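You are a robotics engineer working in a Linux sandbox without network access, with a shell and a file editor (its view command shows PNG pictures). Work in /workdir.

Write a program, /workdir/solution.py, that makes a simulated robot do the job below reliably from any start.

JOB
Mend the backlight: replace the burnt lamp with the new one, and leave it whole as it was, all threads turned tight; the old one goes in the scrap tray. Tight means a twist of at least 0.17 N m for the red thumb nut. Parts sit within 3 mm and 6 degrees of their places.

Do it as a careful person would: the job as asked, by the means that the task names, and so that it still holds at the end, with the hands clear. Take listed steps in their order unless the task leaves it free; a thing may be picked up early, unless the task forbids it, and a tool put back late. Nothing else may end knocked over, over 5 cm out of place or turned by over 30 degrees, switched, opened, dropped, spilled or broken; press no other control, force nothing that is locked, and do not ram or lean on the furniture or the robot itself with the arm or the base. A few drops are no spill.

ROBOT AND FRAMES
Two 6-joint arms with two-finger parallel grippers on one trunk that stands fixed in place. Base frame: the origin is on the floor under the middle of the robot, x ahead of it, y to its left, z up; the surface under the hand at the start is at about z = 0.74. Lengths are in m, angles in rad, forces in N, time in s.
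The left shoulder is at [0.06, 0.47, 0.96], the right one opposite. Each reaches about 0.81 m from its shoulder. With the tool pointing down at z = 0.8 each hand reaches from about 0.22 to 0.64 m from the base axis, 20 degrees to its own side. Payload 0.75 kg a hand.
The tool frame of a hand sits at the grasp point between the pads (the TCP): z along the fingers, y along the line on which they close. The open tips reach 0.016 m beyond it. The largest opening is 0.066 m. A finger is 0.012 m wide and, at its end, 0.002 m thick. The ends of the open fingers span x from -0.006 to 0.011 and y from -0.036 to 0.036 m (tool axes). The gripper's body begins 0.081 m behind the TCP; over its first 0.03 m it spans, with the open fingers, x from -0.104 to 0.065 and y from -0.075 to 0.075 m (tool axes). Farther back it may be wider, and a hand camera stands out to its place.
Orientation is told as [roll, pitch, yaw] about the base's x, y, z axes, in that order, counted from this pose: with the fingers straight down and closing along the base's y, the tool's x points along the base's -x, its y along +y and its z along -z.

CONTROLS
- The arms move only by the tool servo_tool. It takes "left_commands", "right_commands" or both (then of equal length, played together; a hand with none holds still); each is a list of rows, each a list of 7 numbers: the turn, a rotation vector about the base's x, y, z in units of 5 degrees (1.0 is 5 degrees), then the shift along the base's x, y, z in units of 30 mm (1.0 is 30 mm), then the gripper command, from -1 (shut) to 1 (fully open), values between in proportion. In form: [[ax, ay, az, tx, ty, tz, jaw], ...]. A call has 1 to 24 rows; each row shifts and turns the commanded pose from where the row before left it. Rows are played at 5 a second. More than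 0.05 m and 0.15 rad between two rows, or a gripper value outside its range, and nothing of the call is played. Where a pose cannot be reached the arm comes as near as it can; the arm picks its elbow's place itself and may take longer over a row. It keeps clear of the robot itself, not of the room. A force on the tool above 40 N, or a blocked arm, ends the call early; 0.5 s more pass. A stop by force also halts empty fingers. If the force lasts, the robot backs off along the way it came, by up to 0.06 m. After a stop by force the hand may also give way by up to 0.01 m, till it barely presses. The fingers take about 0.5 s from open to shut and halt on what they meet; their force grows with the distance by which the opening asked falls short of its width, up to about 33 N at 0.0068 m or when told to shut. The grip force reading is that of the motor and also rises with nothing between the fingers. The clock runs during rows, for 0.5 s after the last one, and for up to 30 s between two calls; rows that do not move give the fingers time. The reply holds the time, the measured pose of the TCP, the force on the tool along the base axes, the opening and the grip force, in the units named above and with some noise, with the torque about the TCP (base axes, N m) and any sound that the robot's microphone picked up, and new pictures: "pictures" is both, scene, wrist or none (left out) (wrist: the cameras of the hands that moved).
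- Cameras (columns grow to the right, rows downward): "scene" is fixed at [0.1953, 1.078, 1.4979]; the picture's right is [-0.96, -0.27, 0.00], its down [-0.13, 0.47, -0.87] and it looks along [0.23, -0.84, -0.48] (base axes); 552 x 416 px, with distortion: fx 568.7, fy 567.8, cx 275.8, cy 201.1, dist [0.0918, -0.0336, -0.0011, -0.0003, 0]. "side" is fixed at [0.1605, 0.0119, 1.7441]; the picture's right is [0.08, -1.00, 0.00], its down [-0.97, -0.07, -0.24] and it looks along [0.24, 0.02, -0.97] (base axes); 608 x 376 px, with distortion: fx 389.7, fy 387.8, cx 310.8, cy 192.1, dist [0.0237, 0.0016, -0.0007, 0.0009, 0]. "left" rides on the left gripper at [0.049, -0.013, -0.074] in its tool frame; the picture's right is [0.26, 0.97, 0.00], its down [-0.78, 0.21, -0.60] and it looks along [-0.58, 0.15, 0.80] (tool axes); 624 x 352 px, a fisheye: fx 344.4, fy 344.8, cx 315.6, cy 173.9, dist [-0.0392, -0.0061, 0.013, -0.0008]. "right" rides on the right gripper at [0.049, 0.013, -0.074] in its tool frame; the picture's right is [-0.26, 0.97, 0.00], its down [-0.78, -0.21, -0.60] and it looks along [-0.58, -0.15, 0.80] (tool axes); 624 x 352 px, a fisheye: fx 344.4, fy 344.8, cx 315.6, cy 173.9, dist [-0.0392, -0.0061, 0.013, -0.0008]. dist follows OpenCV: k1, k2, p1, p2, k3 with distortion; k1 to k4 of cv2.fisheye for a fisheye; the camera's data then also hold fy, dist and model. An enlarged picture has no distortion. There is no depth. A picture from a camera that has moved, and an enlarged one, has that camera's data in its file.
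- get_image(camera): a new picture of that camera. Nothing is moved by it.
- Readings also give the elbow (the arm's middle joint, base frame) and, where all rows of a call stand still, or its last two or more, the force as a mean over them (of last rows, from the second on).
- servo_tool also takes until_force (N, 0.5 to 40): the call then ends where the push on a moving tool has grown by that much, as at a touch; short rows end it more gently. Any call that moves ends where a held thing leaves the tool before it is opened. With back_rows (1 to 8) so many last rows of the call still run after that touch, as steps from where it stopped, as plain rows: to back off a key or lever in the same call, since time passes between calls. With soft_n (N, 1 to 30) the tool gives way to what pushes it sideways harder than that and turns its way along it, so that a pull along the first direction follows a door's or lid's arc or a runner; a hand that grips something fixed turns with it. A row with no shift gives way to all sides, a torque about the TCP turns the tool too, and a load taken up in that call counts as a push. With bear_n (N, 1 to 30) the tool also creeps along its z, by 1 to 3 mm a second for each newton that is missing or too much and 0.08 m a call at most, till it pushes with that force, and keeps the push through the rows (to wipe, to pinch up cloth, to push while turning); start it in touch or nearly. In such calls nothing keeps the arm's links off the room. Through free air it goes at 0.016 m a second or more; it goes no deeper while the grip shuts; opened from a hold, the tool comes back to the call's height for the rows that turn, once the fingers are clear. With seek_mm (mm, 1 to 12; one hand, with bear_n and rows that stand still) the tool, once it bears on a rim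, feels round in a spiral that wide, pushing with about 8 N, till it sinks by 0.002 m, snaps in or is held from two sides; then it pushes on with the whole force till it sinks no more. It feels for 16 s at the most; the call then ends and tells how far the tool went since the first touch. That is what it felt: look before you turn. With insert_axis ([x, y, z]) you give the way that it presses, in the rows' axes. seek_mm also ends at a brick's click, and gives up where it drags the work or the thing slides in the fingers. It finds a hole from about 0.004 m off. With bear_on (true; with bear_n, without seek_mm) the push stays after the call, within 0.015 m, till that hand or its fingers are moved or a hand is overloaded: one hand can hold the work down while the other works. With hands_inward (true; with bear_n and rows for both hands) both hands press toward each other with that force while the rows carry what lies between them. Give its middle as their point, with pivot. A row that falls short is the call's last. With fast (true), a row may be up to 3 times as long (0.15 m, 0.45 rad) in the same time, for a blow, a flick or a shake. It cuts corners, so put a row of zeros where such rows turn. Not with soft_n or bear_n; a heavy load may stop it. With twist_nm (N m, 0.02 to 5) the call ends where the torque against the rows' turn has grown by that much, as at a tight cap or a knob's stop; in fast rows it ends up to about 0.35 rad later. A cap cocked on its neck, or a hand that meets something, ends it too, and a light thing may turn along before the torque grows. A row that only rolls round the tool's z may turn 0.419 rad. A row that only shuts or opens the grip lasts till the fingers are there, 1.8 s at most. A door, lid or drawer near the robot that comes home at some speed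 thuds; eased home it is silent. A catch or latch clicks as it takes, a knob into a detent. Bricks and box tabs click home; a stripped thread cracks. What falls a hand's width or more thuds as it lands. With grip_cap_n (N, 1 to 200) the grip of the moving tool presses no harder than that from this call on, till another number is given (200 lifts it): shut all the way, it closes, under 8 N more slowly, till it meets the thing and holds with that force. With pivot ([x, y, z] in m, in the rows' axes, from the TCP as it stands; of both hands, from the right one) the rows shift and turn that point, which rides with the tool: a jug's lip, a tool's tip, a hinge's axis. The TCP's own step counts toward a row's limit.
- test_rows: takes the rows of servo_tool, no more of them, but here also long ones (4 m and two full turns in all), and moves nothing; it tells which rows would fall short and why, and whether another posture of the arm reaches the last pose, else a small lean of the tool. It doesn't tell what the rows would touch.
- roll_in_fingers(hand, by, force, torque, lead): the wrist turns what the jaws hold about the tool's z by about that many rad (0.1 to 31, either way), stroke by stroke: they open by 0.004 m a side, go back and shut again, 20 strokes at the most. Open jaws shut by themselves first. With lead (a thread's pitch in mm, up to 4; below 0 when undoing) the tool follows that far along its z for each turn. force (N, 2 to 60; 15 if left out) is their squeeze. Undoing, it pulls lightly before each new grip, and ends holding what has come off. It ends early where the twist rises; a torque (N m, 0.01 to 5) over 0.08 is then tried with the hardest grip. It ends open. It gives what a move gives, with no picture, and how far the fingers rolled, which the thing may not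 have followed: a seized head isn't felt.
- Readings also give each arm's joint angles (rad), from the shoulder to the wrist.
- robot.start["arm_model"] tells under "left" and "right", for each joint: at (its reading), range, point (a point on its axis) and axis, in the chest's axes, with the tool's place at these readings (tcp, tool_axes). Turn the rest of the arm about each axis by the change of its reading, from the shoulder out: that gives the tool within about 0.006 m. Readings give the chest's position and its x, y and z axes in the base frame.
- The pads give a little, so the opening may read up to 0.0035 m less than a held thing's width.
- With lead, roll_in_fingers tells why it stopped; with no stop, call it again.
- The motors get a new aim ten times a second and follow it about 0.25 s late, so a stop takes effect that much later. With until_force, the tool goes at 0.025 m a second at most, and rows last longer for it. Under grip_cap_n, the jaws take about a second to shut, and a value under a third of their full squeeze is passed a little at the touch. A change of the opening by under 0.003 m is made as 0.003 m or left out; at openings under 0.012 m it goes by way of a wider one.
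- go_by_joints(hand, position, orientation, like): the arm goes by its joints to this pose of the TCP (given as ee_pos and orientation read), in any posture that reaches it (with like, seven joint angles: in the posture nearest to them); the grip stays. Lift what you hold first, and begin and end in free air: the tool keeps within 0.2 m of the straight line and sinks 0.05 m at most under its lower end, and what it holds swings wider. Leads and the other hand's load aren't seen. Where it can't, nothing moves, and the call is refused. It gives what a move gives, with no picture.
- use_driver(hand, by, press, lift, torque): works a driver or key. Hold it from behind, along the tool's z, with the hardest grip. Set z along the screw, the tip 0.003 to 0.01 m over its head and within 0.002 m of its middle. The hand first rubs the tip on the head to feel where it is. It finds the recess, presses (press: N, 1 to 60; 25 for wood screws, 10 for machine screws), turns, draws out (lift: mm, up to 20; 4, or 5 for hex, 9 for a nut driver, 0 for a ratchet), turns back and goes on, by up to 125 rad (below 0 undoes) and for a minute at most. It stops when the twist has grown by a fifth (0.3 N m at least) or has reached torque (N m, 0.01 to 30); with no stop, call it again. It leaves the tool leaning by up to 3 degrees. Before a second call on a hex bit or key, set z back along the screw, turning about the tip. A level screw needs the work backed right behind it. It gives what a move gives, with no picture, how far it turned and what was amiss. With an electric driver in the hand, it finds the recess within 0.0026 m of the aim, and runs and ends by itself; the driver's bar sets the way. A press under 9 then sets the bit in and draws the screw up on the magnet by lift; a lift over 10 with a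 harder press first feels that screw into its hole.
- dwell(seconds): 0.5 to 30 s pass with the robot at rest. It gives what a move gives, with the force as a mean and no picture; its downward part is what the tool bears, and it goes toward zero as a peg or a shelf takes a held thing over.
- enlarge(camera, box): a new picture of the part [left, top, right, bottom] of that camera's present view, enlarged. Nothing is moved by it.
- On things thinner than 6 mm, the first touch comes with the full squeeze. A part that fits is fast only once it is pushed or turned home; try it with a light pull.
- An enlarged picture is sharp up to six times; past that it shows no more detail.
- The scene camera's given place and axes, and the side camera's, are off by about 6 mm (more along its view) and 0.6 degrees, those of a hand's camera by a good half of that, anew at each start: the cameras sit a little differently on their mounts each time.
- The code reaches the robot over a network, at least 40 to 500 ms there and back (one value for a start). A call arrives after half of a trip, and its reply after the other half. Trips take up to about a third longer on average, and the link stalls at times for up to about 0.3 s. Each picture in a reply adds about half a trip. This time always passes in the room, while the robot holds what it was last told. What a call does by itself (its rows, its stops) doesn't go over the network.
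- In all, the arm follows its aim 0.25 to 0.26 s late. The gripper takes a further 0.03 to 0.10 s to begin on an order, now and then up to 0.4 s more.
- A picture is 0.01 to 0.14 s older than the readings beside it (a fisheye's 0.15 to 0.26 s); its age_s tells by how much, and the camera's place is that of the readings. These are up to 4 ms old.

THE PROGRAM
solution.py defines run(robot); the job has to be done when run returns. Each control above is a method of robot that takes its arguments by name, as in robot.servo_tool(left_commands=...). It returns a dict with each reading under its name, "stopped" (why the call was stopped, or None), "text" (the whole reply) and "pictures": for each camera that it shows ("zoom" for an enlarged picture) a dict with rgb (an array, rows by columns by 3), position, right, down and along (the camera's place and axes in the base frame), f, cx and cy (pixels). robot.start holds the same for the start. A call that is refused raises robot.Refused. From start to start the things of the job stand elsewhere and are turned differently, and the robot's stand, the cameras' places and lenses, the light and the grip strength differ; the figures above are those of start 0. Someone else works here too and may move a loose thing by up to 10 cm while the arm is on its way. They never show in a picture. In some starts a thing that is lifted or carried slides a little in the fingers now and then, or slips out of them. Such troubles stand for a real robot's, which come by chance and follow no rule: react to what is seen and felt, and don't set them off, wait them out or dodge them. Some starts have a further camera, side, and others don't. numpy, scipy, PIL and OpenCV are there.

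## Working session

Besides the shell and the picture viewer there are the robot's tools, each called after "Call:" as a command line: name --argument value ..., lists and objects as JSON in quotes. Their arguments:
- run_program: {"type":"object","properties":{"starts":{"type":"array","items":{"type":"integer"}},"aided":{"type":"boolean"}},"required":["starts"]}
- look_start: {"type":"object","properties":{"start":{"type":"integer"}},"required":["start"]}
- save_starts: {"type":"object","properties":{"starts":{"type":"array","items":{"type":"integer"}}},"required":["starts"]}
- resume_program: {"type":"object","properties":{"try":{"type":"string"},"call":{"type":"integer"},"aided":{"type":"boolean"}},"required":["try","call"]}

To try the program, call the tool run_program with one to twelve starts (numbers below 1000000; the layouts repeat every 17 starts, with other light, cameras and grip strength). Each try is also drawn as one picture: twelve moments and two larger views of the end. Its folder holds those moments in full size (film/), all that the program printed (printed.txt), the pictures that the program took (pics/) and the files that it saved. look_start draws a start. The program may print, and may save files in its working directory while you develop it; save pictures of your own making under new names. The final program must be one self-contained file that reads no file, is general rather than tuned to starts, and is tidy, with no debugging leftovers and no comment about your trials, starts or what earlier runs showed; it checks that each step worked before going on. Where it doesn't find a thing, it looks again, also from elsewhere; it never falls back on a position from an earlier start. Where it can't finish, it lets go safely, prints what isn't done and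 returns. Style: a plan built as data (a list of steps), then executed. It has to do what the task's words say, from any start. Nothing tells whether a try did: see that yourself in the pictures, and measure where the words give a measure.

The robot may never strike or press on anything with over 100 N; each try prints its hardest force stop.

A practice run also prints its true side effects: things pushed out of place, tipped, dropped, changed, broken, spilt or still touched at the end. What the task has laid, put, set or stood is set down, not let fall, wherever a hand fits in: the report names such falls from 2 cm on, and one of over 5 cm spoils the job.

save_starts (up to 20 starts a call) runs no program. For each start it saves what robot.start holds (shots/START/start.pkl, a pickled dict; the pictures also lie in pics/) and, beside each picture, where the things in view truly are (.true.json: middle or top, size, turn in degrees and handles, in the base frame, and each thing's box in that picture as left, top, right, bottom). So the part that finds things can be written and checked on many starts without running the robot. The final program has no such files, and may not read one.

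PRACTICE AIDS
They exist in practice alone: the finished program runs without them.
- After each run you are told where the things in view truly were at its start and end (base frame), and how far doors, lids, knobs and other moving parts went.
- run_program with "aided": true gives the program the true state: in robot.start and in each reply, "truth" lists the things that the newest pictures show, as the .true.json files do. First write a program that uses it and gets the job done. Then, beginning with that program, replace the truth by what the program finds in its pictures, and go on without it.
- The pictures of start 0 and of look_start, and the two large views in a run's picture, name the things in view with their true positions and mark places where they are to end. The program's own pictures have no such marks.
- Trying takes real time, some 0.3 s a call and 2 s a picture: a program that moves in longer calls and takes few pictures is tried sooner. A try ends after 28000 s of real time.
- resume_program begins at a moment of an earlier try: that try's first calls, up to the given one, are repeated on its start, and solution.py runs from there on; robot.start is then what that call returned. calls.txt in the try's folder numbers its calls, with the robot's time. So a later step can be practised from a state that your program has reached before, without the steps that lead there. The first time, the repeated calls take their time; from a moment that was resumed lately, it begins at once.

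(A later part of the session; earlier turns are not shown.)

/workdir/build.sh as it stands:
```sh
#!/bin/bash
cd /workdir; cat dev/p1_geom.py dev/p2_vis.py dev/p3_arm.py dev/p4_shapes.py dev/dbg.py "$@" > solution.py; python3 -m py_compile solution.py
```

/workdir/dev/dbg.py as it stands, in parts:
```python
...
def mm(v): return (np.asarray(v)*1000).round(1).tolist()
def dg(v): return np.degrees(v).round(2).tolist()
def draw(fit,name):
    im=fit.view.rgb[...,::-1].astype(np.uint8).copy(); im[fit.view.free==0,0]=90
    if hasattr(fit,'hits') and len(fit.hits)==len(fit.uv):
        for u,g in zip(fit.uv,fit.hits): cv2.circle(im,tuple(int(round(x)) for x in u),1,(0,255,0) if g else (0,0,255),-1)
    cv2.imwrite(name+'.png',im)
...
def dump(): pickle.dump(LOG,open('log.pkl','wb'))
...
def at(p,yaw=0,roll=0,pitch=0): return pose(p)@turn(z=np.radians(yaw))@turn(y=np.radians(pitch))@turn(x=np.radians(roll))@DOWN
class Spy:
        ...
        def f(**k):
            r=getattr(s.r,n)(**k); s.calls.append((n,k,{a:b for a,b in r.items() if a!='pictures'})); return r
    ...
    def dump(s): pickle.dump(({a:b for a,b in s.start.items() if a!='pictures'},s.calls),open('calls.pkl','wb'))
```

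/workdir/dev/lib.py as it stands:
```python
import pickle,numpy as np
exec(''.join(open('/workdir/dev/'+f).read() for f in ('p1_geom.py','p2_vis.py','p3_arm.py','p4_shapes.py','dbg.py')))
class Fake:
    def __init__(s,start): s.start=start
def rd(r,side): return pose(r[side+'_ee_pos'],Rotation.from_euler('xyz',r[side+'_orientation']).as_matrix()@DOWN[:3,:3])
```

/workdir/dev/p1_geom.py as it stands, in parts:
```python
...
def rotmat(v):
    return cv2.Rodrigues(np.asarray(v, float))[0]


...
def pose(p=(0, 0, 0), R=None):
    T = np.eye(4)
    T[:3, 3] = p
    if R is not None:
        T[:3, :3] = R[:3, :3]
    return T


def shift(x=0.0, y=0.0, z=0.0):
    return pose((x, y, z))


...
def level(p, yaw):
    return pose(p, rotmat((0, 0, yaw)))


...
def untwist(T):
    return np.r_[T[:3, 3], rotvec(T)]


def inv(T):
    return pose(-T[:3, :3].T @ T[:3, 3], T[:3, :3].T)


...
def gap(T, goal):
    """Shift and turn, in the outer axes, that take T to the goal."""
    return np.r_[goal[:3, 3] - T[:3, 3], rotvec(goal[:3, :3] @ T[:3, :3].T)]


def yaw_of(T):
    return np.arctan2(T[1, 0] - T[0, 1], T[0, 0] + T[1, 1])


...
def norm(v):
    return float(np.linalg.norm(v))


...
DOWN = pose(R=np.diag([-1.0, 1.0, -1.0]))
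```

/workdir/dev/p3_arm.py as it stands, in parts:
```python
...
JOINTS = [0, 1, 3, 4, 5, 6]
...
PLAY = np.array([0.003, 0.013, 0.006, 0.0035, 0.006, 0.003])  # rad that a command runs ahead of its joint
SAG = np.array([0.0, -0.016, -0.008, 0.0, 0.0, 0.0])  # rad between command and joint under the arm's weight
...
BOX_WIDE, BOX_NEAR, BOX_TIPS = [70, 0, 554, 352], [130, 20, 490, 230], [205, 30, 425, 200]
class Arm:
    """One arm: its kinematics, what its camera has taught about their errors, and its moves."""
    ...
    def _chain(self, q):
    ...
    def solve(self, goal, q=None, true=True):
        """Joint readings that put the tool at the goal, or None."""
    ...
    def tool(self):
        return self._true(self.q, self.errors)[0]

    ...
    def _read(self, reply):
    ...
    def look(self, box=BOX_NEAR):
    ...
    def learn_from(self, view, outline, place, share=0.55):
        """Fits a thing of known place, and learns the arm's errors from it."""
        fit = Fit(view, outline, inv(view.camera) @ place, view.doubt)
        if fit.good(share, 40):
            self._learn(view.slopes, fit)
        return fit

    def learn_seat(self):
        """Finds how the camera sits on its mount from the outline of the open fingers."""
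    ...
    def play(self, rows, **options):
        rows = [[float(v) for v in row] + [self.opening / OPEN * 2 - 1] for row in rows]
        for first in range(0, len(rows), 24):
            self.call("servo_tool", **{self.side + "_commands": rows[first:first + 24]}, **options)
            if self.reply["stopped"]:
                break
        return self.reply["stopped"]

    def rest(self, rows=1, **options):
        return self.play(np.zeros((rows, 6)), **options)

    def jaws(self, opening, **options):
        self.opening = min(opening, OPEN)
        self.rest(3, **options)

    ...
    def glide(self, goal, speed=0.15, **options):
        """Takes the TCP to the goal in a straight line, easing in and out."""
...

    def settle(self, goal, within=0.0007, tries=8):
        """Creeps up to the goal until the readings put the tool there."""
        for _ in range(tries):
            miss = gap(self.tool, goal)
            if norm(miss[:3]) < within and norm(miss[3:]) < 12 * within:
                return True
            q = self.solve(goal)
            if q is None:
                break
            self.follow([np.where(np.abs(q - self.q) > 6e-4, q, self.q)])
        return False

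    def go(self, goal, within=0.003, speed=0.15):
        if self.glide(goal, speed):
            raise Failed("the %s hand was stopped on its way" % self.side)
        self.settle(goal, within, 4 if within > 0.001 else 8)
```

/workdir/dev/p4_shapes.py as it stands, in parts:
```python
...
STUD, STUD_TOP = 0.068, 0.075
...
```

```bash
cd /workdir && python3 - <<'EOF'
s=open('dev/p3_arm.py').read()
old=s[s.index('    def settle(self'):s.index('    def go(self')]
new='''    def nudge(self, step, **options):
        """Shifts and turns the command a little, without regard to the play."""
        aim = self.q + self.lead + np.linalg.solve(self._chain(self.q)[1], step)
        stopped = self.play([np.r_[step[3:] / np.radians(5), step[:3] / 0.03]], **options)
        self.lead = np.clip(aim - self.q, -PLAY, PLAY)
        return stopped

    def settle(self, goal, within=0.0006, height=0.0015, tries=12):
        """Creeps up to the goal until the readings put the tool there."""
        for _ in range(tries):
            miss = gap(self.tool, goal)
            off = norm(miss[:2]) / within, abs(miss[2]) / height, norm(miss[3:]) / 0.02
            if max(off) < 1:
                return True
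            step = 0.8 * miss * np.repeat(np.greater(off, 0.7), [2, 1, 3])
            step[:2] *= max(1.0, 0.0007 / (norm(step[:2]) + 1e-9))
            step[2] += 0.002 * np.sign(step[2]) * (step[2] * self.lead[1] > -0.7 * PLAY[1] * abs(step[2]))
            self.nudge(np.clip(step, -0.02, 0.02))
        return False

    def roll(self, to, rise=0.0, pace=0.4, **options):
        """Rolls the last joint to that reading, and draws the tool back along its axis meanwhile."""
        axis = self._chain(self.q + SAG + self.lead)[0][:3, 2] * np.sign(self._chain(self.q)[1][3:, 5] @ self.tool[:3, 2])
        n = int(abs(to - self.q[5]) / pace) + 1
        row = np.r_[axis * (to - self.q[5]) / np.radians(5), -self.tool[:3, 2] * rise / 0.03] / n
        return self.play([row] * n, **options)

'''
s=s.replace(old,new).replace("self.settle(goal, within, 4 if within > 0.001 else 8)","self.settle(goal, within, max(within, 0.0015))")
open('dev/p3_arm.py','w').write(s)
EOF
cat > dev/e7.py <<'EOF'
def truth(r,name): return [t for t in r.get('truth',[]) if name in str(t)]
def run(robot):
    robot=Spy(robot)
    L=Arm(robot,'left'); R=Arm(robot,'right')
    B=level([0.475,0.14,0.748],-np.pi/2)
    R.glide(at([0.30,-0.3,0.98]))
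    c=B[:3,3]
    k=0
    for p,o in (([-0.04,0,0.2],(0,0,0)),([0,0.04,0.15],(-90,0,0)),([0,0.0,0.15],(60,10,0)),([-0.02,0.04,0.15],(-45,0,10))):
        G=at(c+p,*o); L.glide(G); L.rest()
        if k<1: f=L.learn_seat()
        v=L.look(); f=L.learn_from(v,whole_outline,B); k+=1
    N=B@shift(-STUD,0,0.064); n=N[:3,3]
    L.jaws(0.036)
    G=at(n+[0,0,0.05],-30); L.glide(G); L.roll(-2.7); L.rest(); 
    G=at(n+[0,0,0.04],np.degrees(yaw_of(L.tool@DOWN)))
    def go(G):
        k=len(robot.calls); L.go(G,0.0006); print('go',len(robot.calls)-k,mm(gap(L.tool,G)[:3]),dg(gap(L.tool,G)[3:]))
    go(G); v=L.look(); f=L.learn_from(v,whole_outline,B); draw(f,'cal'); print(f.share,mm(untwist(f.guess@inv(f.seen))))
    G=shift(z=-0.02)@G; go(G)
    def st(tag): print(tag,'t',L.reply['t'],'tool',mm(L.tool[:3,3]-n),'tilt',dg(gap(L.tool,G)[3:5]),'q5',L.q[5].round(2),'w',L.width,'grip',L.reply['left_gripper_force'],'F',L.force,'T',L.reply['left_ft_torque'],L.reply['stopped'])
    for i in range(6):
        L.jaws(0.0); st('shut')
        L.roll(2.7,0.0008); st('turned')
        L.jaws(0.034); L.roll(-2.7); st('back')
        r=robot.enlarge(camera='left',box=BOX_TIPS); print([t for t in r['truth'] if 'nut' in str(t)])
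    print(len(robot.calls)); robot.dump()
    pickle.dump((L.errors,L.doubt),open('state.pkl','wb'))
EOF
./build.sh dev/e7.py
```

```text
(no output)
```

Call:
run_program --starts '[2]' --aided true

```text
start 2: the program ran to its end; ended at 106 s after 76 calls; force stops 0; side effects: none; picture: runs/011_start2/film.png
truly, at the start (base frame, m): new lamp middle [0.342, -0.13, 0.753], turned -7.0 degrees; white reflector middle [0.475, 0.14, 0.774], turned -90.0 degrees; blue diffuser frame middle [0.475, 0.14, 0.788], turned -90.0 degrees; opal pane middle [0.475, 0.14, 0.796], turned -90.0 degrees; wooden field frame middle [0.475, 0.14, 0.806], turned -90.0 degrees; red thumb nut middle [0.475, 0.208, 0.819], turned -90.0 degrees; red thumb nut middle [0.475, 0.072, 0.819], turned -90.0 degrees; scrap tray top [0.52, -0.095, 0.752], turned 90.0 degrees; backlight base middle [0.475, 0.14, 0.786], turned -90.0 degrees; repair kit board middle [0.45, 0.14, 0.748], turned -90.0 degrees; scrap tray middle [0.52, -0.095, 0.76], turned -90.0 degrees; backlight leaflet middle [0.748, 0.089, 0.873], turned -81.0 degrees
truly, at the end (base frame, m): new lamp middle [0.342, -0.13, 0.753], turned -7.0 degrees; white reflector middle [0.463, 0.148, 0.774], turned -83.0 degrees; blue diffuser frame middle [0.463, 0.148, 0.788], turned -83.0 degrees; opal pane middle [0.463, 0.148, 0.796], turned -83.0 degrees; wooden field frame middle [0.463, 0.148, 0.806], turned -83.0 degrees; red thumb nut middle [0.455, 0.216, 0.821], turned 144.0 degrees; red thumb nut middle [0.471, 0.081, 0.819], turned -83.0 degrees; scrap tray top [0.52, -0.095, 0.752], turned 90.0 degrees; backlight base middle [0.463, 0.148, 0.786], turned -83.0 degrees; repair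 kit board middle [0.45, 0.14, 0.748], turned -90.0 degrees; backlight leaflet middle [0.748, 0.089, 0.873], turned -81.0 degrees; scrap tray middle [0.52, -0.095, 0.76], turned -90.0 degrees; checkered cloth middle [0.779, 0.527, 0.762], its own corners [[0.739, 0.54, 0.741], [0.687, 0.487, 0.772], [0.774, 0.432, 0.741], [0.828, 0.593, 0.746]], 22% lying open
8, 30.8] tilt [-0.21, 0.59] q5 -2.69 w 0.0341 grip 0.0 F [ 0.  -0.3 -0.7] T [0.02, -0.07, 0.0] None
[{'name': 'red thumb nut', 'centre': [0.471, 0.209, 0.821], 'size': [0.024, 0.024, 0.014], 'yaw': 59.0, 'tilt': 0, 'foot_top_z': [0.814, 0.828]}, {'name': 'red thumb nut', 'centre': [0.474, 0.073, 0.819], 'size': [0.024, 0.024, 0.014], 'yaw': -89.0, 'tilt': 0, 'foot_top_z': [0.812, 0.826]}]
shut t 81.3 tool [2.8, 0.0, 30.8] tilt [-0.07, 0.79] q5 -2.7 w 0.0211 grip 33.0 F [ 2.8 -1.1  0.5] T [0.16, 0.02, 0.02] None
turned t 83.3 tool [7.9, 8.8, 30.3] tilt [0.97, 0.96] q5 -0.88 w 0.0 grip 25.3 F [-2.   1.7 -1.3] T [-0.04, -0.2, -0.02] stopped in row 5 (left hand): the held thing left the tool; the commanded pose is now the measured one
back t 86.4 tool [9.3, 8.9, 30.6] tilt [-0.78, 1.93] q5 -2.67 w 0.0341 grip 0.1 F [3.  0.3 0.3] T [0.01, 0.09, 0.06] None
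[{'name': 'red thumb nut', 'centre': [0.469, 0.209, 0.821], 'size': [0.024, 0.024, 0.014], 'yaw': 120.0, 'tilt': 0, 'foot_top_z': [0.814, 0.828]}, {'name': 'red thumb nut', 'centre': [0.474, 0.074, 0.819], 'size': [0.024, 0.024, 0.014], 'yaw': -88.0, 'tilt': 0, 'foot_top_z': [0.812, 0.826]}]
shut t 88.0 tool [8.9, 8.6, 30.5] tilt [-0.86, 1.88] q5 -2.68 w 0.0 grip 25.7 F [ 0.8 -2.3  0.5] T [0.08, 0.05, 0.0] None
turned t 91.4 tool [6.6, 10.1, 28.4] tilt [-2.37, 1.0] q5 2.71 w 0.0 grip 25.8 F [-2.6  0.8 -1.8] T [0.01, 0.05, 0.02] None
back t 96.3 tool [7.7, 11.0, 25.6] tilt [-1.43, 2.48] q5 -2.68 w 0.0343 grip 0.5 F [ 1.9 -1.7 -4. ] T [0.04, -0.09, 0.09] None
[{'name': 'red thumb nut', 'centre': [0.468, 0.209, 0.821], 'size': [0.024, 0.024, 0.014], 'yaw': -19.0, 'tilt': 0, 'foot_top_z': [0.814, 0.828]}, {'name': 'red thumb nut', 'centre': [0.474, 0.074, 0.819], 'size': [0.024, 0.024, 0.014], 'yaw': -88.0, 'tilt': 0, 'foot_top_z': [0.812, 0.826]}]
shut t 97.9 tool [7.2, 7.6, 27.1] tilt [-1.18, 2.57] q5 -2.69 w 0.0 grip 24.7 F [ 2.8 -1.7 -2.3] T [-0.15, -0.14, -0.01] None
turned t 101.4 tool [5.2, 9.1, 27.8] tilt [-2.43, 1.26] q5 2.69 w 0.0 grip 24.4 F [ 0.1  0.3 -2.1] T [-0.04, -0.13, -0.04] None
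back t 106.2 tool [6.7, 10.1, 28.3] tilt [-1.49, 2.91] q5 -2.69 w 0.0341 grip 0.1 F [ 5.5 -3.7 -2.5] T [0.09, 0.07, -0.02] None
[{'name': 'red thumb nut', 'centre': [0.455, 0.216, 0.821], 'size': [0.024, 0.024, 0.014], 'yaw': 144.0, 'tilt': 0, 'foot_top_z': [0.814, 0.828]}, {'name': 'red thumb nut', 'centre': [0.471, 0.081, 0.819], 'size': [0.024, 0.024, 0.014], 'yaw': -83.0, 'tilt': 0, 'foot_top_z': [0.812, 0.826]}]
76
```

```bash
cd /workdir && cut -c1-330 runs/011_start2/printed.txt
```

```text
go 13 [1.9, -0.6, 3.0] [-0.33, -0.35, 0.11]
0.8923076923076924 [-0.0, 0.3, -0.1, 1.7, 0.0, 0.8]
go 13 [-0.7, 0.2, -2.7] [0.26, 0.33, -0.09]
shut t 52.2 tool [0.9, 0.1, 22.9] tilt [0.15, 0.35] q5 -2.69 w 0.0228 grip 33.0 F [0.4 0.5 0. ] T [0.04, -0.11, 0.06] None
turned t 55.7 tool [-0.1, -0.6, 23.7] tilt [0.24, -0.03] q5 2.68 w 0.0228 grip 33.0 F [ 3.7 -2.3 -0.3] T [0.01, 0.11, -0.05] None
back t 60.5 tool [2.4, -0.4, 26.2] tilt [-0.06, 0.45] q5 -2.69 w 0.0336 grip 0.0 F [ 6.9 -5.3 -1.2] T [0.1, 0.18, 0.04] None
[{'name': 'red thumb nut', 'centre': [0.474, 0.208, 0.82], 'size': [0.024, 0.024, 0.014], 'yaw': -144.0, 'tilt': 0, 'foot_top_z': [0.813, 0.827]}, {'name': 'red thumb nut', 'centre': [0.475, 0.072, 0.819], 'size': [0.024, 0.024, 0.014], 'yaw': -90.0, 'tilt': 0, 'foot_top_z': [0.812, 0.826]}]
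shut t 62.1 tool [2.0, -0.0, 25.5] tilt [-0.04, 0.4] q5 -2.69 w 0.0228 grip 32.8 F [ 1.5 -1.5  0.8] T [0.1, -0.09, 0.02] None
turned t 65.5 tool [-1.5, -1.9, 26.4] tilt [-0.21, 0.05] q5 2.68 w 0.0228 grip 33.0 F [-3.6  1.5 -4.1] T [0.03, -0.16, -0.08] None
back t 70.1 tool [1.6, -0.0, 28.8] tilt [-0.21, 0.44] q5 -2.7 w 0.0338 grip 0.1 F [-2.4  0.3 -1.5] T [0.0, -0.07, -0.01] None
[{'name': 'red thumb nut', 'centre': [0.472, 0.209, 0.821], 'size': [0.024, 0.024, 0.014], 'yaw': 160.0, 'tilt': 0, 'foot_top_z': [0.814, 0.828]}, {'name': 'red thumb nut', 'centre': [0.475, 0.073, 0.819], 'size': [0.024, 0.024, 0.014], 'yaw': -89.0, 'tilt': 0, 'foot_top_z': [0.812, 0.826]}]
shut t 71.7 tool [1.7, 0.3, 28.9] tilt [-0.21, 0.41] q5 -2.7 w 0.0218 grip 32.9 F [-2.8  2.3  0.2] T [-0.2, -0.2, -0.03] None
turned t 75.1 tool [-0.4, -4.4, 29.8] tilt [-0.07, 0.68] q5 2.69 w 0.0211 grip 32.9 F [ 1.9 -1.5 -0.1] T [0.03, 0.13, 0.0] None
back t 79.7 tool [1.5, -0.8, 30.8] tilt [-0.21, 0.59] q5 -2.69 w 0.0341 grip 0.0 F [ 0.  -0.3 -0.7] T [0.02, -0.07, 0.0] None
[{'name': 'red thumb nut', 'centre': [0.471, 0.209, 0.821], 'size': [0.024, 0.024, 0.014], 'yaw': 59.0, 'tilt': 0, 'foot_top_z': [0.814, 0.828]}, {'name': 'red thumb nut', 'centre': [0.474, 0.073, 0.819], 'size': [0.024, 0.024, 0.014], 'yaw': -89.0, 'tilt': 0, 'foot_top_z': [0.812, 0.826]}]
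shut t 81.3 tool [2.8, 0.0, 30.8] tilt [-0.07, 0.79] q5 -2.7 w 0.0211 grip 33.0 F [ 2.8 -1.1  0.5] T [0.16, 0.02, 0.02] None
turned t 83.3 tool [7.9, 8.8, 30.3] tilt [0.97, 0.96] q5 -0.88 w 0.0 grip 25.3 F [-2.   1.7 -1.3] T [-0.04, -0.2, -0.02] stopped in row 5 (left hand): the held thing left the tool; the commanded pose is now the measured one
back t 86.4 tool [9.3, 8.9, 30.6] tilt [-0.78, 1.93] q5 -2.67 w 0.0341 grip 0.1 F [3.  0.3 0.3] T [0.01, 0.09, 0.06] None
[{'name': 'red thumb nut', 'centre': [0.469, 0.209, 0.821], 'size': [0.024, 0.024, 0.014], 'yaw': 120.0, 'tilt': 0, 'foot_top_z': [0.814, 0.828]}, {'name': 'red thumb nut', 'centre': [0.474, 0.074, 0.819], 'size': [0.024, 0.024, 0.014], 'yaw': -88.0, 'tilt': 0, 'foot_top_z': [0.812, 0.826]}]
shut t 88.0 tool [8.9, 8.6, 30.5] tilt [-0.86, 1.88] q5 -2.68 w 0.0 grip 25.7 F [ 0.8 -2.3  0.5] T [0.08, 0.05, 0.0] None
turned t 91.4 tool [6.6, 10.1, 28.4] tilt [-2.37, 1.0] q5 2.71 w 0.0 grip 25.8 F [-2.6  0.8 -1.8] T [0.01, 0.05, 0.02] None
back t 96.3 tool [7.7, 11.0, 25.6] tilt [-1.43, 2.48] q5 -2.68 w 0.0343 grip 0.5 F [ 1.9 -1.7 -4. ] T [0.04, -0.09, 0.09] None
[{'name': 'red thumb nut', 'centre': [0.468, 0.209, 0.821], 'size': [0.024, 0.024, 0.014], 'yaw': -19.0, 'tilt': 0, 'foot_top_z': [0.814, 0.828]}, {'name': 'red thumb nut', 'centre': [0.474, 0.074, 0.819], 'size': [0.024, 0.024, 0.014], 'yaw': -88.0, 'tilt': 0, 'foot_top_z': [0.812, 0.826]}]
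shut t 97.9 tool [7.2, 7.6, 27.1] tilt [-1.18, 2.57] q5 -2.69 w 0.0 grip 24.7 F [ 2.8 -1.7 -2.3] T [-0.15, -0.14, -0.01] None
turned t 101.4 tool [5.2, 9.1, 27.8] tilt [-2.43, 1.26] q5 2.69 w 0.0 grip 24.4 F [ 0.1  0.3 -2.1] T [-0.04, -0.13, -0.04] None
back t 106.2 tool [6.7, 10.1, 28.3] tilt [-1.49, 2.91] q5 -2.69 w 0.0341 grip 0.1 F [ 5.5 -3.7 -2.5] T [0.09, 0.07, -0.02] None
[{'name': 'red thumb nut', 'centre': [0.455, 0.216, 0.821], 'size': [0.024, 0.024, 0.014], 'yaw': 144.0, 'tilt': 0, 'foot_top_z': [0.814, 0.828]}, {'name': 'red thumb nut', 'centre': [0.471, 0.081, 0.819], 'size': [0.024, 0.024, 0.014], 'yaw': -83.0, 'tilt': 0, 'foot_top_z': [0.812, 0.826]}]
76
```

```bash
cd /workdir/dev && cat > a8.py <<'EOF'
from lib import *
import sys
start,calls=pickle.load(open('/workdir/runs/%s/calls.pkl'%sys.argv[1],'rb')); a,b=int(sys.argv[2]),int(sys.argv[3])
L=Arm(Fake(start),'left'); C=pose(np.array(start['left_ee_pos']),DOWN)
for i,(n,k,r) in enumerate(calls):
    if 'left_commands' not in k: continue
    for row in k['left_commands']:
        C=pose(C[:3,3]+0.03*np.array(row[3:6]),rotmat(np.radians(5)*np.array(row[:3]))@C[:3,:3])
    if r['stopped']: C=rd(r,'left')
    q=np.array(r['left_joint angles'])[JOINTS]; qc=L.solve(C,q,true=False)
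    if a<=i<b: print(i,r['t'],len(k['left_commands']),'cmd',mm(C[:3,3]),'read',mm(r['left_ee_pos']),'cmd-q',(1000*(qc-q)).round(0).astype(int),'F',r['left_ft_force'])
EOF
python3 a8.py 011_start2 0 62
```

```text
1 4.0 5 cmd [435.0, 138.9, 944.9] read [433.1, 139.7, 944.1] cmd-q [  1  -6   6  -6 -16   6] F [-7.3, 6.2, -1.2]
2 4.8 1 cmd [435.0, 138.9, 944.9] read [433.5, 139.4, 944.1] cmd-q [  1  -8   8  -6 -16   6] F [-7.2, 6.5, -2.2]
5 10.1 16 cmd [476.2, 178.7, 894.3] read [474.6, 177.8, 895.9] cmd-q [  0 -10  25  -6 -33   2] F [-1.1, 0.2, 1.7]
6 10.9 1 cmd [476.2, 178.7, 894.3] read [475.1, 177.5, 895.8] cmd-q [  0 -10  23  -6 -30   2] F [-0.6, 0.9, 2.3]
8 16.6 24 cmd [472.4, 137.6, 897.5] read [471.7, 137.1, 896.0] cmd-q [ -3 -17  24   3 -22   7] F [-10.3, 8.7, -0.9]
9 17.4 1 cmd [472.3, 136.5, 897.5] read [471.6, 136.2, 896.5] cmd-q [ -2 -13  20   2 -19   8] F [-10.0, 7.9, -1.2]
10 18.2 1 cmd [472.3, 136.5, 897.5] read [471.6, 136.1, 896.5] cmd-q [ -2 -13  20   2 -18   8] F [-3.3, 2.6, 0.7]
12 22.7 18 cmd [460.4, 181.7, 907.4] read [458.0, 180.7, 894.5] cmd-q [ -2 -38  20  -4 -22   3] F [11.4, -8.5, -1.1]
13 23.5 1 cmd [460.4, 181.7, 907.4] read [458.0, 180.8, 894.7] cmd-q [ -2 -38  20  -4 -22   3] F [7.8, -6.4, -2.3]
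15 25.1 3 cmd [460.4, 181.7, 907.4] read [458.4, 181.2, 895.0] cmd-q [ -2 -38  20  -4 -22   5] F [5.3, -3.8, -2.2]
16 26.6 4 cmd [477.8, 205.4, 873.9] read [474.6, 206.5, 864.7] cmd-q [  1 -25  12  -3 -23   9] F [9.0, -7.5, -1.9]
17 28.7 7 cmd [477.8, 205.4, 873.9] read [473.9, 207.6, 864.2] cmd-q [ -3 -26  12   3 -27  -5] F [-1.1, -0.4, -3.5]
18 29.5 1 cmd [477.8, 205.4, 873.9] read [474.0, 207.5, 864.5] cmd-q [ -3 -26  12   3 -27  -2] F [0.9, 0.5, -1.9]
19 30.3 1 cmd [476.5, 203.8, 847.9] read [475.5, 204.0, 851.6] cmd-q [ -1   0  13   1 -25  -2] F [0.5, 0.6, 3.0]
20 31.1 1 cmd [476.5, 205.5, 847.9] read [475.3, 204.0, 850.0] cmd-q [ -4  -7  19   3 -26  -5] F [-0.7, 0.3, 2.1]
21 31.9 1 cmd [476.5, 207.2, 851.0] read [474.6, 204.7, 849.6] cmd-q [ -7 -14  18   4 -23  -8] F [3.2, -1.5, -0.4]
22 32.7 1 cmd [477.2, 208.3, 854.4] read [473.2, 206.1, 849.7] cmd-q [ -9 -19  15   4 -26  -9] F [-1.7, 0.7, -1.0]
23 33.5 1 cmd [479.1, 208.3, 857.7] read [475.2, 208.0, 849.7] cmd-q [ -6 -26  15   5 -27  -3] F [3.8, -2.9, -1.3]
24 34.3 1 cmd [479.3, 206.8, 858.9] read [475.1, 208.1, 849.8] cmd-q [ -4 -22   8   5 -21  -1] F [-0.1, 0.2, -1.9]
25 35.1 1 cmd [479.7, 205.2, 860.1] read [474.9, 208.2, 850.2] cmd-q [ -2 -20   2   5 -19   1] F [-1.9, 1.3, -3.1]
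26 35.9 1 cmd [480.2, 203.6, 863.0] read [476.1, 207.7, 853.6] cmd-q [  0 -20   1   4 -20   3] F [-1.8, 2.2, -3.6]
27 36.8 1 cmd [479.7, 202.4, 859.2] read [476.0, 206.2, 853.8] cmd-q [  1 -14   6   4 -26   2] F [-0.9, 1.0, -0.3]
28 37.6 1 cmd [479.0, 202.3, 855.2] read [477.8, 204.3, 853.8] cmd-q [  0 -10  13   4 -25   2] F [1.7, -1.0, 0.7]
29 38.4 1 cmd [477.2, 203.7, 851.2] read [476.4, 205.1, 849.9] cmd-q [  0 -12  15   3 -25   2] F [2.7, -2.3, 0.7]
30 39.2 1 cmd [476.4, 204.5, 854.3] read [475.0, 206.0, 848.3] cmd-q [ -1 -20  13   4 -18   1] F [6.4, -3.8, -0.3]
31 40.0 1 cmd [477.0, 204.7, 858.7] read [473.5, 206.8, 848.3] cmd-q [ -2 -24   5   4 -15   0] F [2.7, -1.0, -3.3]
33 41.1 1 cmd [476.6, 206.4, 826.5] read [475.7, 204.9, 829.6] cmd-q [ -7  -6  23   9 -34  -4] F [-0.3, -0.6, 3.1]
34 41.9 1 cmd [476.4, 207.2, 829.8] read [475.1, 205.0, 829.0] cmd-q [ -8 -14  21   9 -27  -6] F [1.7, -1.5, 0.9]
35 42.7 1 cmd [476.7, 207.9, 833.5] read [474.1, 206.8, 828.9] cmd-q [ -8 -20  19   9 -25  -6] F [3.0, -1.2, -1.4]
36 43.5 1 cmd [477.8, 207.3, 837.4] read [474.0, 208.2, 827.6] cmd-q [ -5 -30  17   4 -26   2] F [8.2, -5.4, -1.4]
37 44.4 1 cmd [478.9, 205.5, 840.3] read [474.6, 208.4, 828.0] cmd-q [ -2 -34  17   3 -32   4] F [4.7, -3.4, -2.8]
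38 45.2 1 cmd [479.6, 203.6, 842.9] read [477.0, 206.9, 831.0] cmd-q [  1 -35  18   1 -30   7] F [8.5, -4.6, -3.5]
39 46.0 1 cmd [478.4, 202.8, 842.9] read [476.7, 206.0, 831.6] cmd-q [  3 -35  21   1 -31   8] F [8.0, -5.1, -3.4]
40 46.8 1 cmd [477.4, 202.7, 842.9] read [475.2, 204.9, 831.2] cmd-q [  0 -37  23   1 -31   7] F [8.7, -6.4, -2.6]
41 47.6 1 cmd [477.6, 203.4, 842.9] read [475.1, 204.9, 831.6] cmd-q [ -1 -36  24   1 -32   5] F [8.7, -5.2, -3.2]
42 48.4 1 cmd [477.8, 204.2, 842.9] read [474.8, 205.2, 831.2] cmd-q [ -3 -36  21   1 -30   4] F [9.7, -5.7, -3.0]
43 49.2 1 cmd [478.3, 204.8, 842.9] read [474.2, 205.9, 831.6] cmd-q [ -4 -33  18   1 -29   2] F [9.1, -6.7, -2.8]
44 50.0 1 cmd [479.3, 204.8, 842.9] read [474.3, 206.1, 831.7] cmd-q [ -4 -31  13   1 -27   1] F [2.9, -2.2, -3.5]
45 50.8 1 cmd [480.2, 204.7, 842.9] read [476.1, 205.7, 833.9] cmd-q [ -4 -26  16   1 -28   1] F [-1.3, 0.5, -2.7]
46 52.2 3 cmd [480.2, 204.7, 842.9] read [476.3, 206.0, 834.1] cmd-q [ -2 -26  16   3 -30   0] F [0.4, 0.5, 0.0]
47 55.7 14 cmd [480.2, 204.7, 843.7] read [475.3, 205.4, 834.9] cmd-q [ -7 -24  12   6 -24  10] F [3.7, -2.3, -0.3]
48 57.1 3 cmd [480.2, 204.7, 843.7] read [475.7, 205.8, 835.2] cmd-q [ -5 -24  12   6 -26  -3] F [1.6, -0.7, -2.7]
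49 60.5 14 cmd [480.2, 204.7, 843.7] read [477.9, 205.5, 837.5] cmd-q [ -3 -24  20   4 -31  -5] F [6.9, -5.3, -1.2]
51 62.1 3 cmd [480.2, 204.7, 843.7] read [477.5, 205.9, 836.8] cmd-q [ -3 -24  18   4 -29  -2] F [1.5, -1.5, 0.8]
52 65.5 14 cmd [480.2, 204.7, 844.5] read [474.0, 204.0, 837.7] cmd-q [ -9 -17   4   5 -20  12] F [-3.6, 1.5, -4.1]
53 66.7 3 cmd [480.2, 204.7, 844.5] read [475.7, 205.5, 838.3] cmd-q [ -6 -16   6   7 -22   1] F [2.2, -1.0, -1.1]
54 70.1 14 cmd [480.2, 204.7, 844.5] read [477.1, 205.9, 840.1] cmd-q [ -4 -19  18   3 -34   3] F [-2.4, 0.3, -1.5]
56 71.7 3 cmd [480.2, 204.7, 844.5] read [477.2, 206.2, 840.2] cmd-q [ -2 -19  18   3 -34   6] F [-2.8, 2.3, 0.2]
57 75.1 14 cmd [480.2, 204.7, 845.3] read [475.0, 201.5, 841.1] cmd-q [-12 -12   7   1 -15  10] F [1.9, -1.5, -0.1]
58 76.3 3 cmd [480.2, 204.7, 845.3] read [476.4, 205.5, 842.8] cmd-q [ -5 -12  14   6 -31  -1] F [-0.7, 0.1, -0.1]
59 79.7 14 cmd [480.2, 204.7, 845.3] read [477.0, 205.1, 842.1] cmd-q [ -5 -16  17   4 -33  -6] F [0.0, -0.3, -0.7]
61 81.3 3 cmd [480.2, 204.7, 845.3] read [478.3, 205.9, 842.1] cmd-q [ -1 -16  17   4 -29   1] F [2.8, -1.1, 0.5]
```

```bash
cd /workdir/dev && cat > a9.py <<'EOF'
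from lib import *
import sys,matplotlib
EOF
python3 -c "import matplotlib" 2>&1; cat > a9.py <<'EOF'
from lib import *
import sys
def load(run):
    start,calls=pickle.load(open('/workdir/runs/%s/calls.pkl'%run,'rb'))
    L=Arm(Fake(start),'left'); C=pose(np.array(start['left_ee_pos']),DOWN); out=[]
    for i,(n,k,r) in enumerate(calls):
        if 'left_commands' not in k: continue
        for row in k['left_commands']:
            C=pose(C[:3,3]+0.03*np.array(row[3:6]),rotmat(np.radians(5)*np.array(row[:3]))@C[:3,:3])
        if r['stopped']: break
        L._read(r); q=L.q; qc=L.solve(C,q,true=False)
        tau=L._chain(q)[1].T@np.r_[r['left_ft_force'],r['left_ft_torque']]
        out.append(np.r_[i,q,qc-q,tau])
    return np.array(out)
if __name__=='__main__':
  for run in ('009_start2','010_start2'):
    D=load(run)[1:]
    print(run)
    for j in range(6):
        e,t=D[:,7+j],D[:,13+j]
        A=np.c_[t,np.ones(len(t))]; x=np.linalg.lstsq(A,e,rcond=None)[0]
        print(j,'tau range',np.percentile(t,[0,5,50,95,100]).round(2),'mrad/Nm %.1f off %.1f'%(x[0]*1e3,x[1]*1e3),'res %.1f'%(1e3*(e-A@x).std()),'sd e %.1f'%(1e3*e.std()))
  D=load('009_start2')
  for d in D[[*range(1,28),*range(54,106)]]: print(int(d[0]),(d[7:13]*1e3).round(0).astype(int),d[13:].round(2))
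EOF
python3 a9.py
```

```text
Traceback (most recent call last):
  File "<string>", line 1, in <module>
    import matplotlib
ModuleNotFoundError: No module named 'matplotlib'
009_start2
0 tau range [-0.68 -0.4   0.05  0.43  0.63] mrad/Nm -1.0 off 0.1 res 1.7 sd e 1.7
1 tau range [-1.61 -1.2   0.1   1.06  1.17] mrad/Nm 2.3 off -5.8 res 10.7 sd e 10.8
2 tau range [-3.69 -3.16  0.94  2.93  3.15] mrad/Nm -3.2 off 8.6 res 5.7 sd e 8.4
3 tau range [-0.28 -0.19 -0.02  0.15  0.24] mrad/Nm -2.2 off -2.8 res 1.5 sd e 1.5
4 tau range [-2.83 -2.56  0.81  1.89  2.03] mrad/Nm 3.0 off -17.6 res 4.0 sd e 5.6
5 tau range [-0.05 -0.05 -0.    0.04  0.05] mrad/Nm -90.4 off 2.3 res 3.9 sd e 4.5
010_start2
0 tau range [-0.69 -0.43 -0.06  0.4   0.61] mrad/Nm -3.2 off 0.7 res 2.2 sd e 2.3
1 tau range [-1.64 -1.3  -0.24  1.32  2.05] mrad/Nm -9.1 off -7.9 res 8.8 sd e 11.3
2 tau range [-3.1  -2.66  0.01  2.1   2.78] mrad/Nm -1.9 off 5.8 res 5.0 sd e 5.6
3 tau range [-0.26 -0.24 -0.08  0.11  0.26] mrad/Nm 2.7 off -3.5 res 2.1 sd e 2.1
4 tau range [-2.29 -1.9   0.18  1.36  1.65] mrad/Nm 0.3 off -16.0 res 4.2 sd e 4.2
5 tau range [-0.09 -0.06 -0.02  0.03  0.05] mrad/Nm -27.1 off 10.3 res 3.6 sd e 3.7
1 [ -1   5  -4  -3 -19  -2] [ 0.25  0.48  2.47  0.1   1.88 -0.03]
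2 [  0   6  -6  -3 -11  -1] [-0.07  0.31  2.21  0.01  1.54  0.  ]
3 [  0   3  -1  -3 -14   0] [0.26 0.58 2.63 0.1  1.76 0.02]
4 [ -1   4  -3  -3 -13   0] [-0.1   0.35  2.39 -0.01  1.68  0.  ]
5 [ -1   4  -3  -3 -13   0] [0.03 0.48 1.85 0.02 1.31 0.04]
6 [ -1   1  -2  -3 -11   2] [-0.12  0.43  2.68 -0.    1.92  0.01]
7 [ -1   1   0  -3 -14   2] [-0.57  0.81  2.68 -0.23  1.7   0.04]
8 [ -1   2  -1  -3 -13   2] [ 0.32  0.61  2.57  0.11  1.7  -0.01]
9 [ -1   3  -2  -3 -12   1] [0.04 0.78 2.66 0.02 1.71 0.02]
10 [ -1   3  -3  -3 -12   1] [ 0.57  0.34  2.06  0.19  1.43 -0.02]
11 [ -2   4  -5  -3 -11   1] [0.05 0.59 2.69 0.03 1.81 0.01]
12 [ -2   4  -6  -3 -10   0] [ 0.35  0.71  2.16  0.12  1.37 -0.03]
13 [ -2   5  -6  -3 -10   0] [ 0.63  0.19  1.77  0.21  1.3  -0.01]
14 [ -2   3  -4  -3 -11   0] [0.04 1.11 2.93 0.03 1.79 0.01]
15 [ -3   4  -5  -3 -10   0] [0.3  0.39 2.34 0.13 1.63 0.01]
16 [-3  5 -7 -3 -8 -1] [-0.22  0.88  2.47 -0.08  1.52  0.02]
17 [ -3   2  -3  -3 -10  -2] [-0.29  0.54  2.47 -0.11  1.66  0.02]
18 [-3  2 -4 -3 -9 -1] [0.18 0.69 2.46 0.04 1.63 0.02]
19 [ -2   1  -3  -3 -10   0] [ 0.    0.97  3.15  0.    2.03 -0.01]
20 [ -1   1  -3  -4 -10   0] [0.2  0.63 2.4  0.09 1.61 0.03]
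21 [ -1   2  -4  -3 -10   0] [ 0.43  1.14  2.9   0.15  1.74 -0.01]
22 [ -1   3  -5  -4 -10   0] [0.06 1.06 2.68 0.   1.62 0.  ]
23 [-1  1 -3 -4 -9  0] [-0.03  0.96  3.   -0.02  1.93  0.01]
24 [-2  1 -4 -4 -9  0] [-0.07  0.26  2.31 -0.03  1.68 -0.03]
25 [-2  2 -6 -4 -7  1] [0.2  0.1  2.18 0.06 1.65 0.01]
26 [-2  3 -7 -4 -7  0] [-0.23  0.86  2.64 -0.14  1.7  -0.04]
27 [-3  0 -3 -3 -8  0] [0.32 0.68 2.72 0.11 1.8  0.01]
54 [  1  -6  10  -3 -21   9] [-0.41  0.72  2.51 -0.12  1.63  0.  ]
55 [  1  -6  10  -3 -21  10] [-0.09  1.09  3.01 -0.01  1.89 -0.02]
56 [  1  -6  10  -3 -20   9] [-0.28 -0.79 -0.23 -0.2   0.3  -0.04]
57 [  1  -6  10  -3 -18  10] [ 0.07 -0.68 -0.32 -0.06  0.18 -0.05]
58 [  1  -6  10  -3 -18  12] [ 0.14 -0.27  0.78 -0.02  0.75 -0.05]
59 [  1  -6  10  -3 -18  13] [-0.04  0.14  0.89 -0.06  0.65 -0.03]
60 [  1  -6  10  -3 -18  15] [ 0.   -0.1   0.82 -0.05  0.69 -0.04]
61 [  1  -7  11  -5 -19  13] [ 0.16 -0.5   0.25 -0.06  0.47 -0.04]
62 [  1  -7  10  -5 -18  13] [ 0.31 -0.97 -1.39  0.07 -0.56 -0.03]
63 [  1  -7  10   0 -18   6] [ 0.15  0.27  1.56  0.11  1.05 -0.01]
64 [  1  -7  10   0 -18   6] [-0.44 -0.64 -0.51 -0.1  -0.14  0.02]
65 [  1  -7  10  -1 -18   2] [-0.29  0.04  0.94 -0.19  0.78 -0.05]
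66 [  1  -7  10  -1 -18   3] [-0.3  -0.27  0.09 -0.19  0.24 -0.03]
67 [  1  -7   9  -2 -18   5] [-0.28 -0.    0.4  -0.19  0.38 -0.02]
68 [  1  -7   7  -2 -15   6] [ 0.03 -0.9  -1.42 -0.03 -0.62 -0.01]
69 [  1  -7   6  -2 -14   8] [ 0.26 -0.57 -0.07  0.07  0.21 -0.01]
70 [  1  -7   6  -2 -14   9] [ 0.11  0.49  0.84 -0.02  0.38 -0.01]
71 [  0  -8   7  -2 -14   7] [ 0.45  0.53  0.98  0.14  0.48 -0.03]
72 [  1  -7   6  -2 -14   9] [-0.32 -0.12 -0.2  -0.18 -0.13 -0.03]
73 [  0  -7   5  -2 -14  10] [ 0.15 -0.58 -1.54 -0.05 -0.93 -0.05]
74 [  1  -7   5  -4 -16   9] [ 0.35 -0.06  0.4   0.07  0.24 -0.05]
75 [  1  -7   5  -4 -16  10] [ 0.01  0.57  0.96 -0.07  0.4  -0.03]
76 [  1  -7   5  -4 -16  11] [ 0.22 -0.14  0.51  0.01  0.42 -0.05]
77 [  1  -7   5  -4 -16  13] [-0.38  0.26  0.49 -0.25  0.16 -0.02]
78 [  1  -7   5  -4 -16  10] [ 0.13  0.68  0.94  0.    0.33 -0.01]
79 [  1  -7   4  -4 -18  12] [ 0.23  0.69  2.2  -0.02  1.39 -0.05]
80 [  1  -3   4  -4 -17   2] [0.16 0.91 2.83 0.01 1.84 0.01]
81 [  2  -6   8  -5 -16   3] [-0.16  1.06  3.08 -0.11  1.97  0.01]
82 [  2  -5   7  -5 -15   3] [-0.38  1.17  3.01 -0.19  1.87 -0.  ]
83 [  2  -5   6  -4 -13   3] [ 0.58  0.09  1.09  0.15  0.83 -0.01]
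84 [  1  -5   6  -3 -11   2] [ 0.03  1.05  3.02 -0.06  1.93  0.  ]
85 [ 1 -4  4 -2 -9  2] [ 0.08  0.59  1.78 -0.05  1.09 -0.04]
86 [  1  -4   6  -5 -18   1] [0.39 1.11 2.83 0.07 1.74 0.02]
87 [  0  -3   5  -5 -16   0] [-0.02  0.56  2.61 -0.08  1.8   0.01]
88 [  0  -3   4  -4 -14   0] [0.44 0.77 2.54 0.13 1.66 0.02]
89 [  0  -3   3  -4 -13   0] [ 0.02  0.99  2.81 -0.03  1.79  0.03]
90 [  0  -3   2  -3 -11  -1] [ 0.09  0.86  2.22 -0.06  1.43 -0.02]
91 [ -1  -8   9  -4 -19   0] [ 0.05  1.11  2.85 -0.09  1.75  0.  ]
92 [  0  -7   8  -4 -17   0] [0.23 0.63 1.91 0.02 1.19 0.01]
93 [  0  -6   6  -3 -15  -1] [-0.    0.73  2.36 -0.13  1.61 -0.04]
94 [  0  -5   4  -2 -12  -1] [ 0.07  0.46  2.41 -0.03  1.72  0.02]
95 [  0  -5   3  -1 -11  -1] [0.17 0.58 2.14 0.   1.42 0.02]
96 [  1  -3   2  -4 -16   0] [ 0.1   0.79  2.73 -0.05  1.82  0.02]
97 [  1  -3   4  -4 -19  -1] [-0.01  0.7   2.81 -0.1   1.95  0.04]
98 [  1  -2   2  -3 -17  -1] [ 0.12  0.64  2.5  -0.04  1.71 -0.03]
99 [  1  -2   1  -2 -14  -2] [0.11 0.19 2.1  0.   1.59 0.02]
100 [  0  -1   0  -1 -12  -3] [ 0.27  0.52  2.36  0.01  1.69 -0.01]
101 [  0   0  -2   0 -10  -3] [-0.05  0.68  2.36 -0.06  1.64 -0.01]
102 [  0  -5   6  -2 -19  -3] [0.32 0.47 2.16 0.02 1.52 0.  ]
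103 [  0  -4   5  -1 -17  -3] [-0.12  0.25  2.12 -0.13  1.59  0.  ]
104 [  0  -3   4   0 -15  -3] [ 0.09  0.84  2.47 -0.05  1.63  0.  ]
105 [ -1  -2   2   1 -13  -4] [ 0.21 -0.54  0.57 -0.    0.73  0.01]
```

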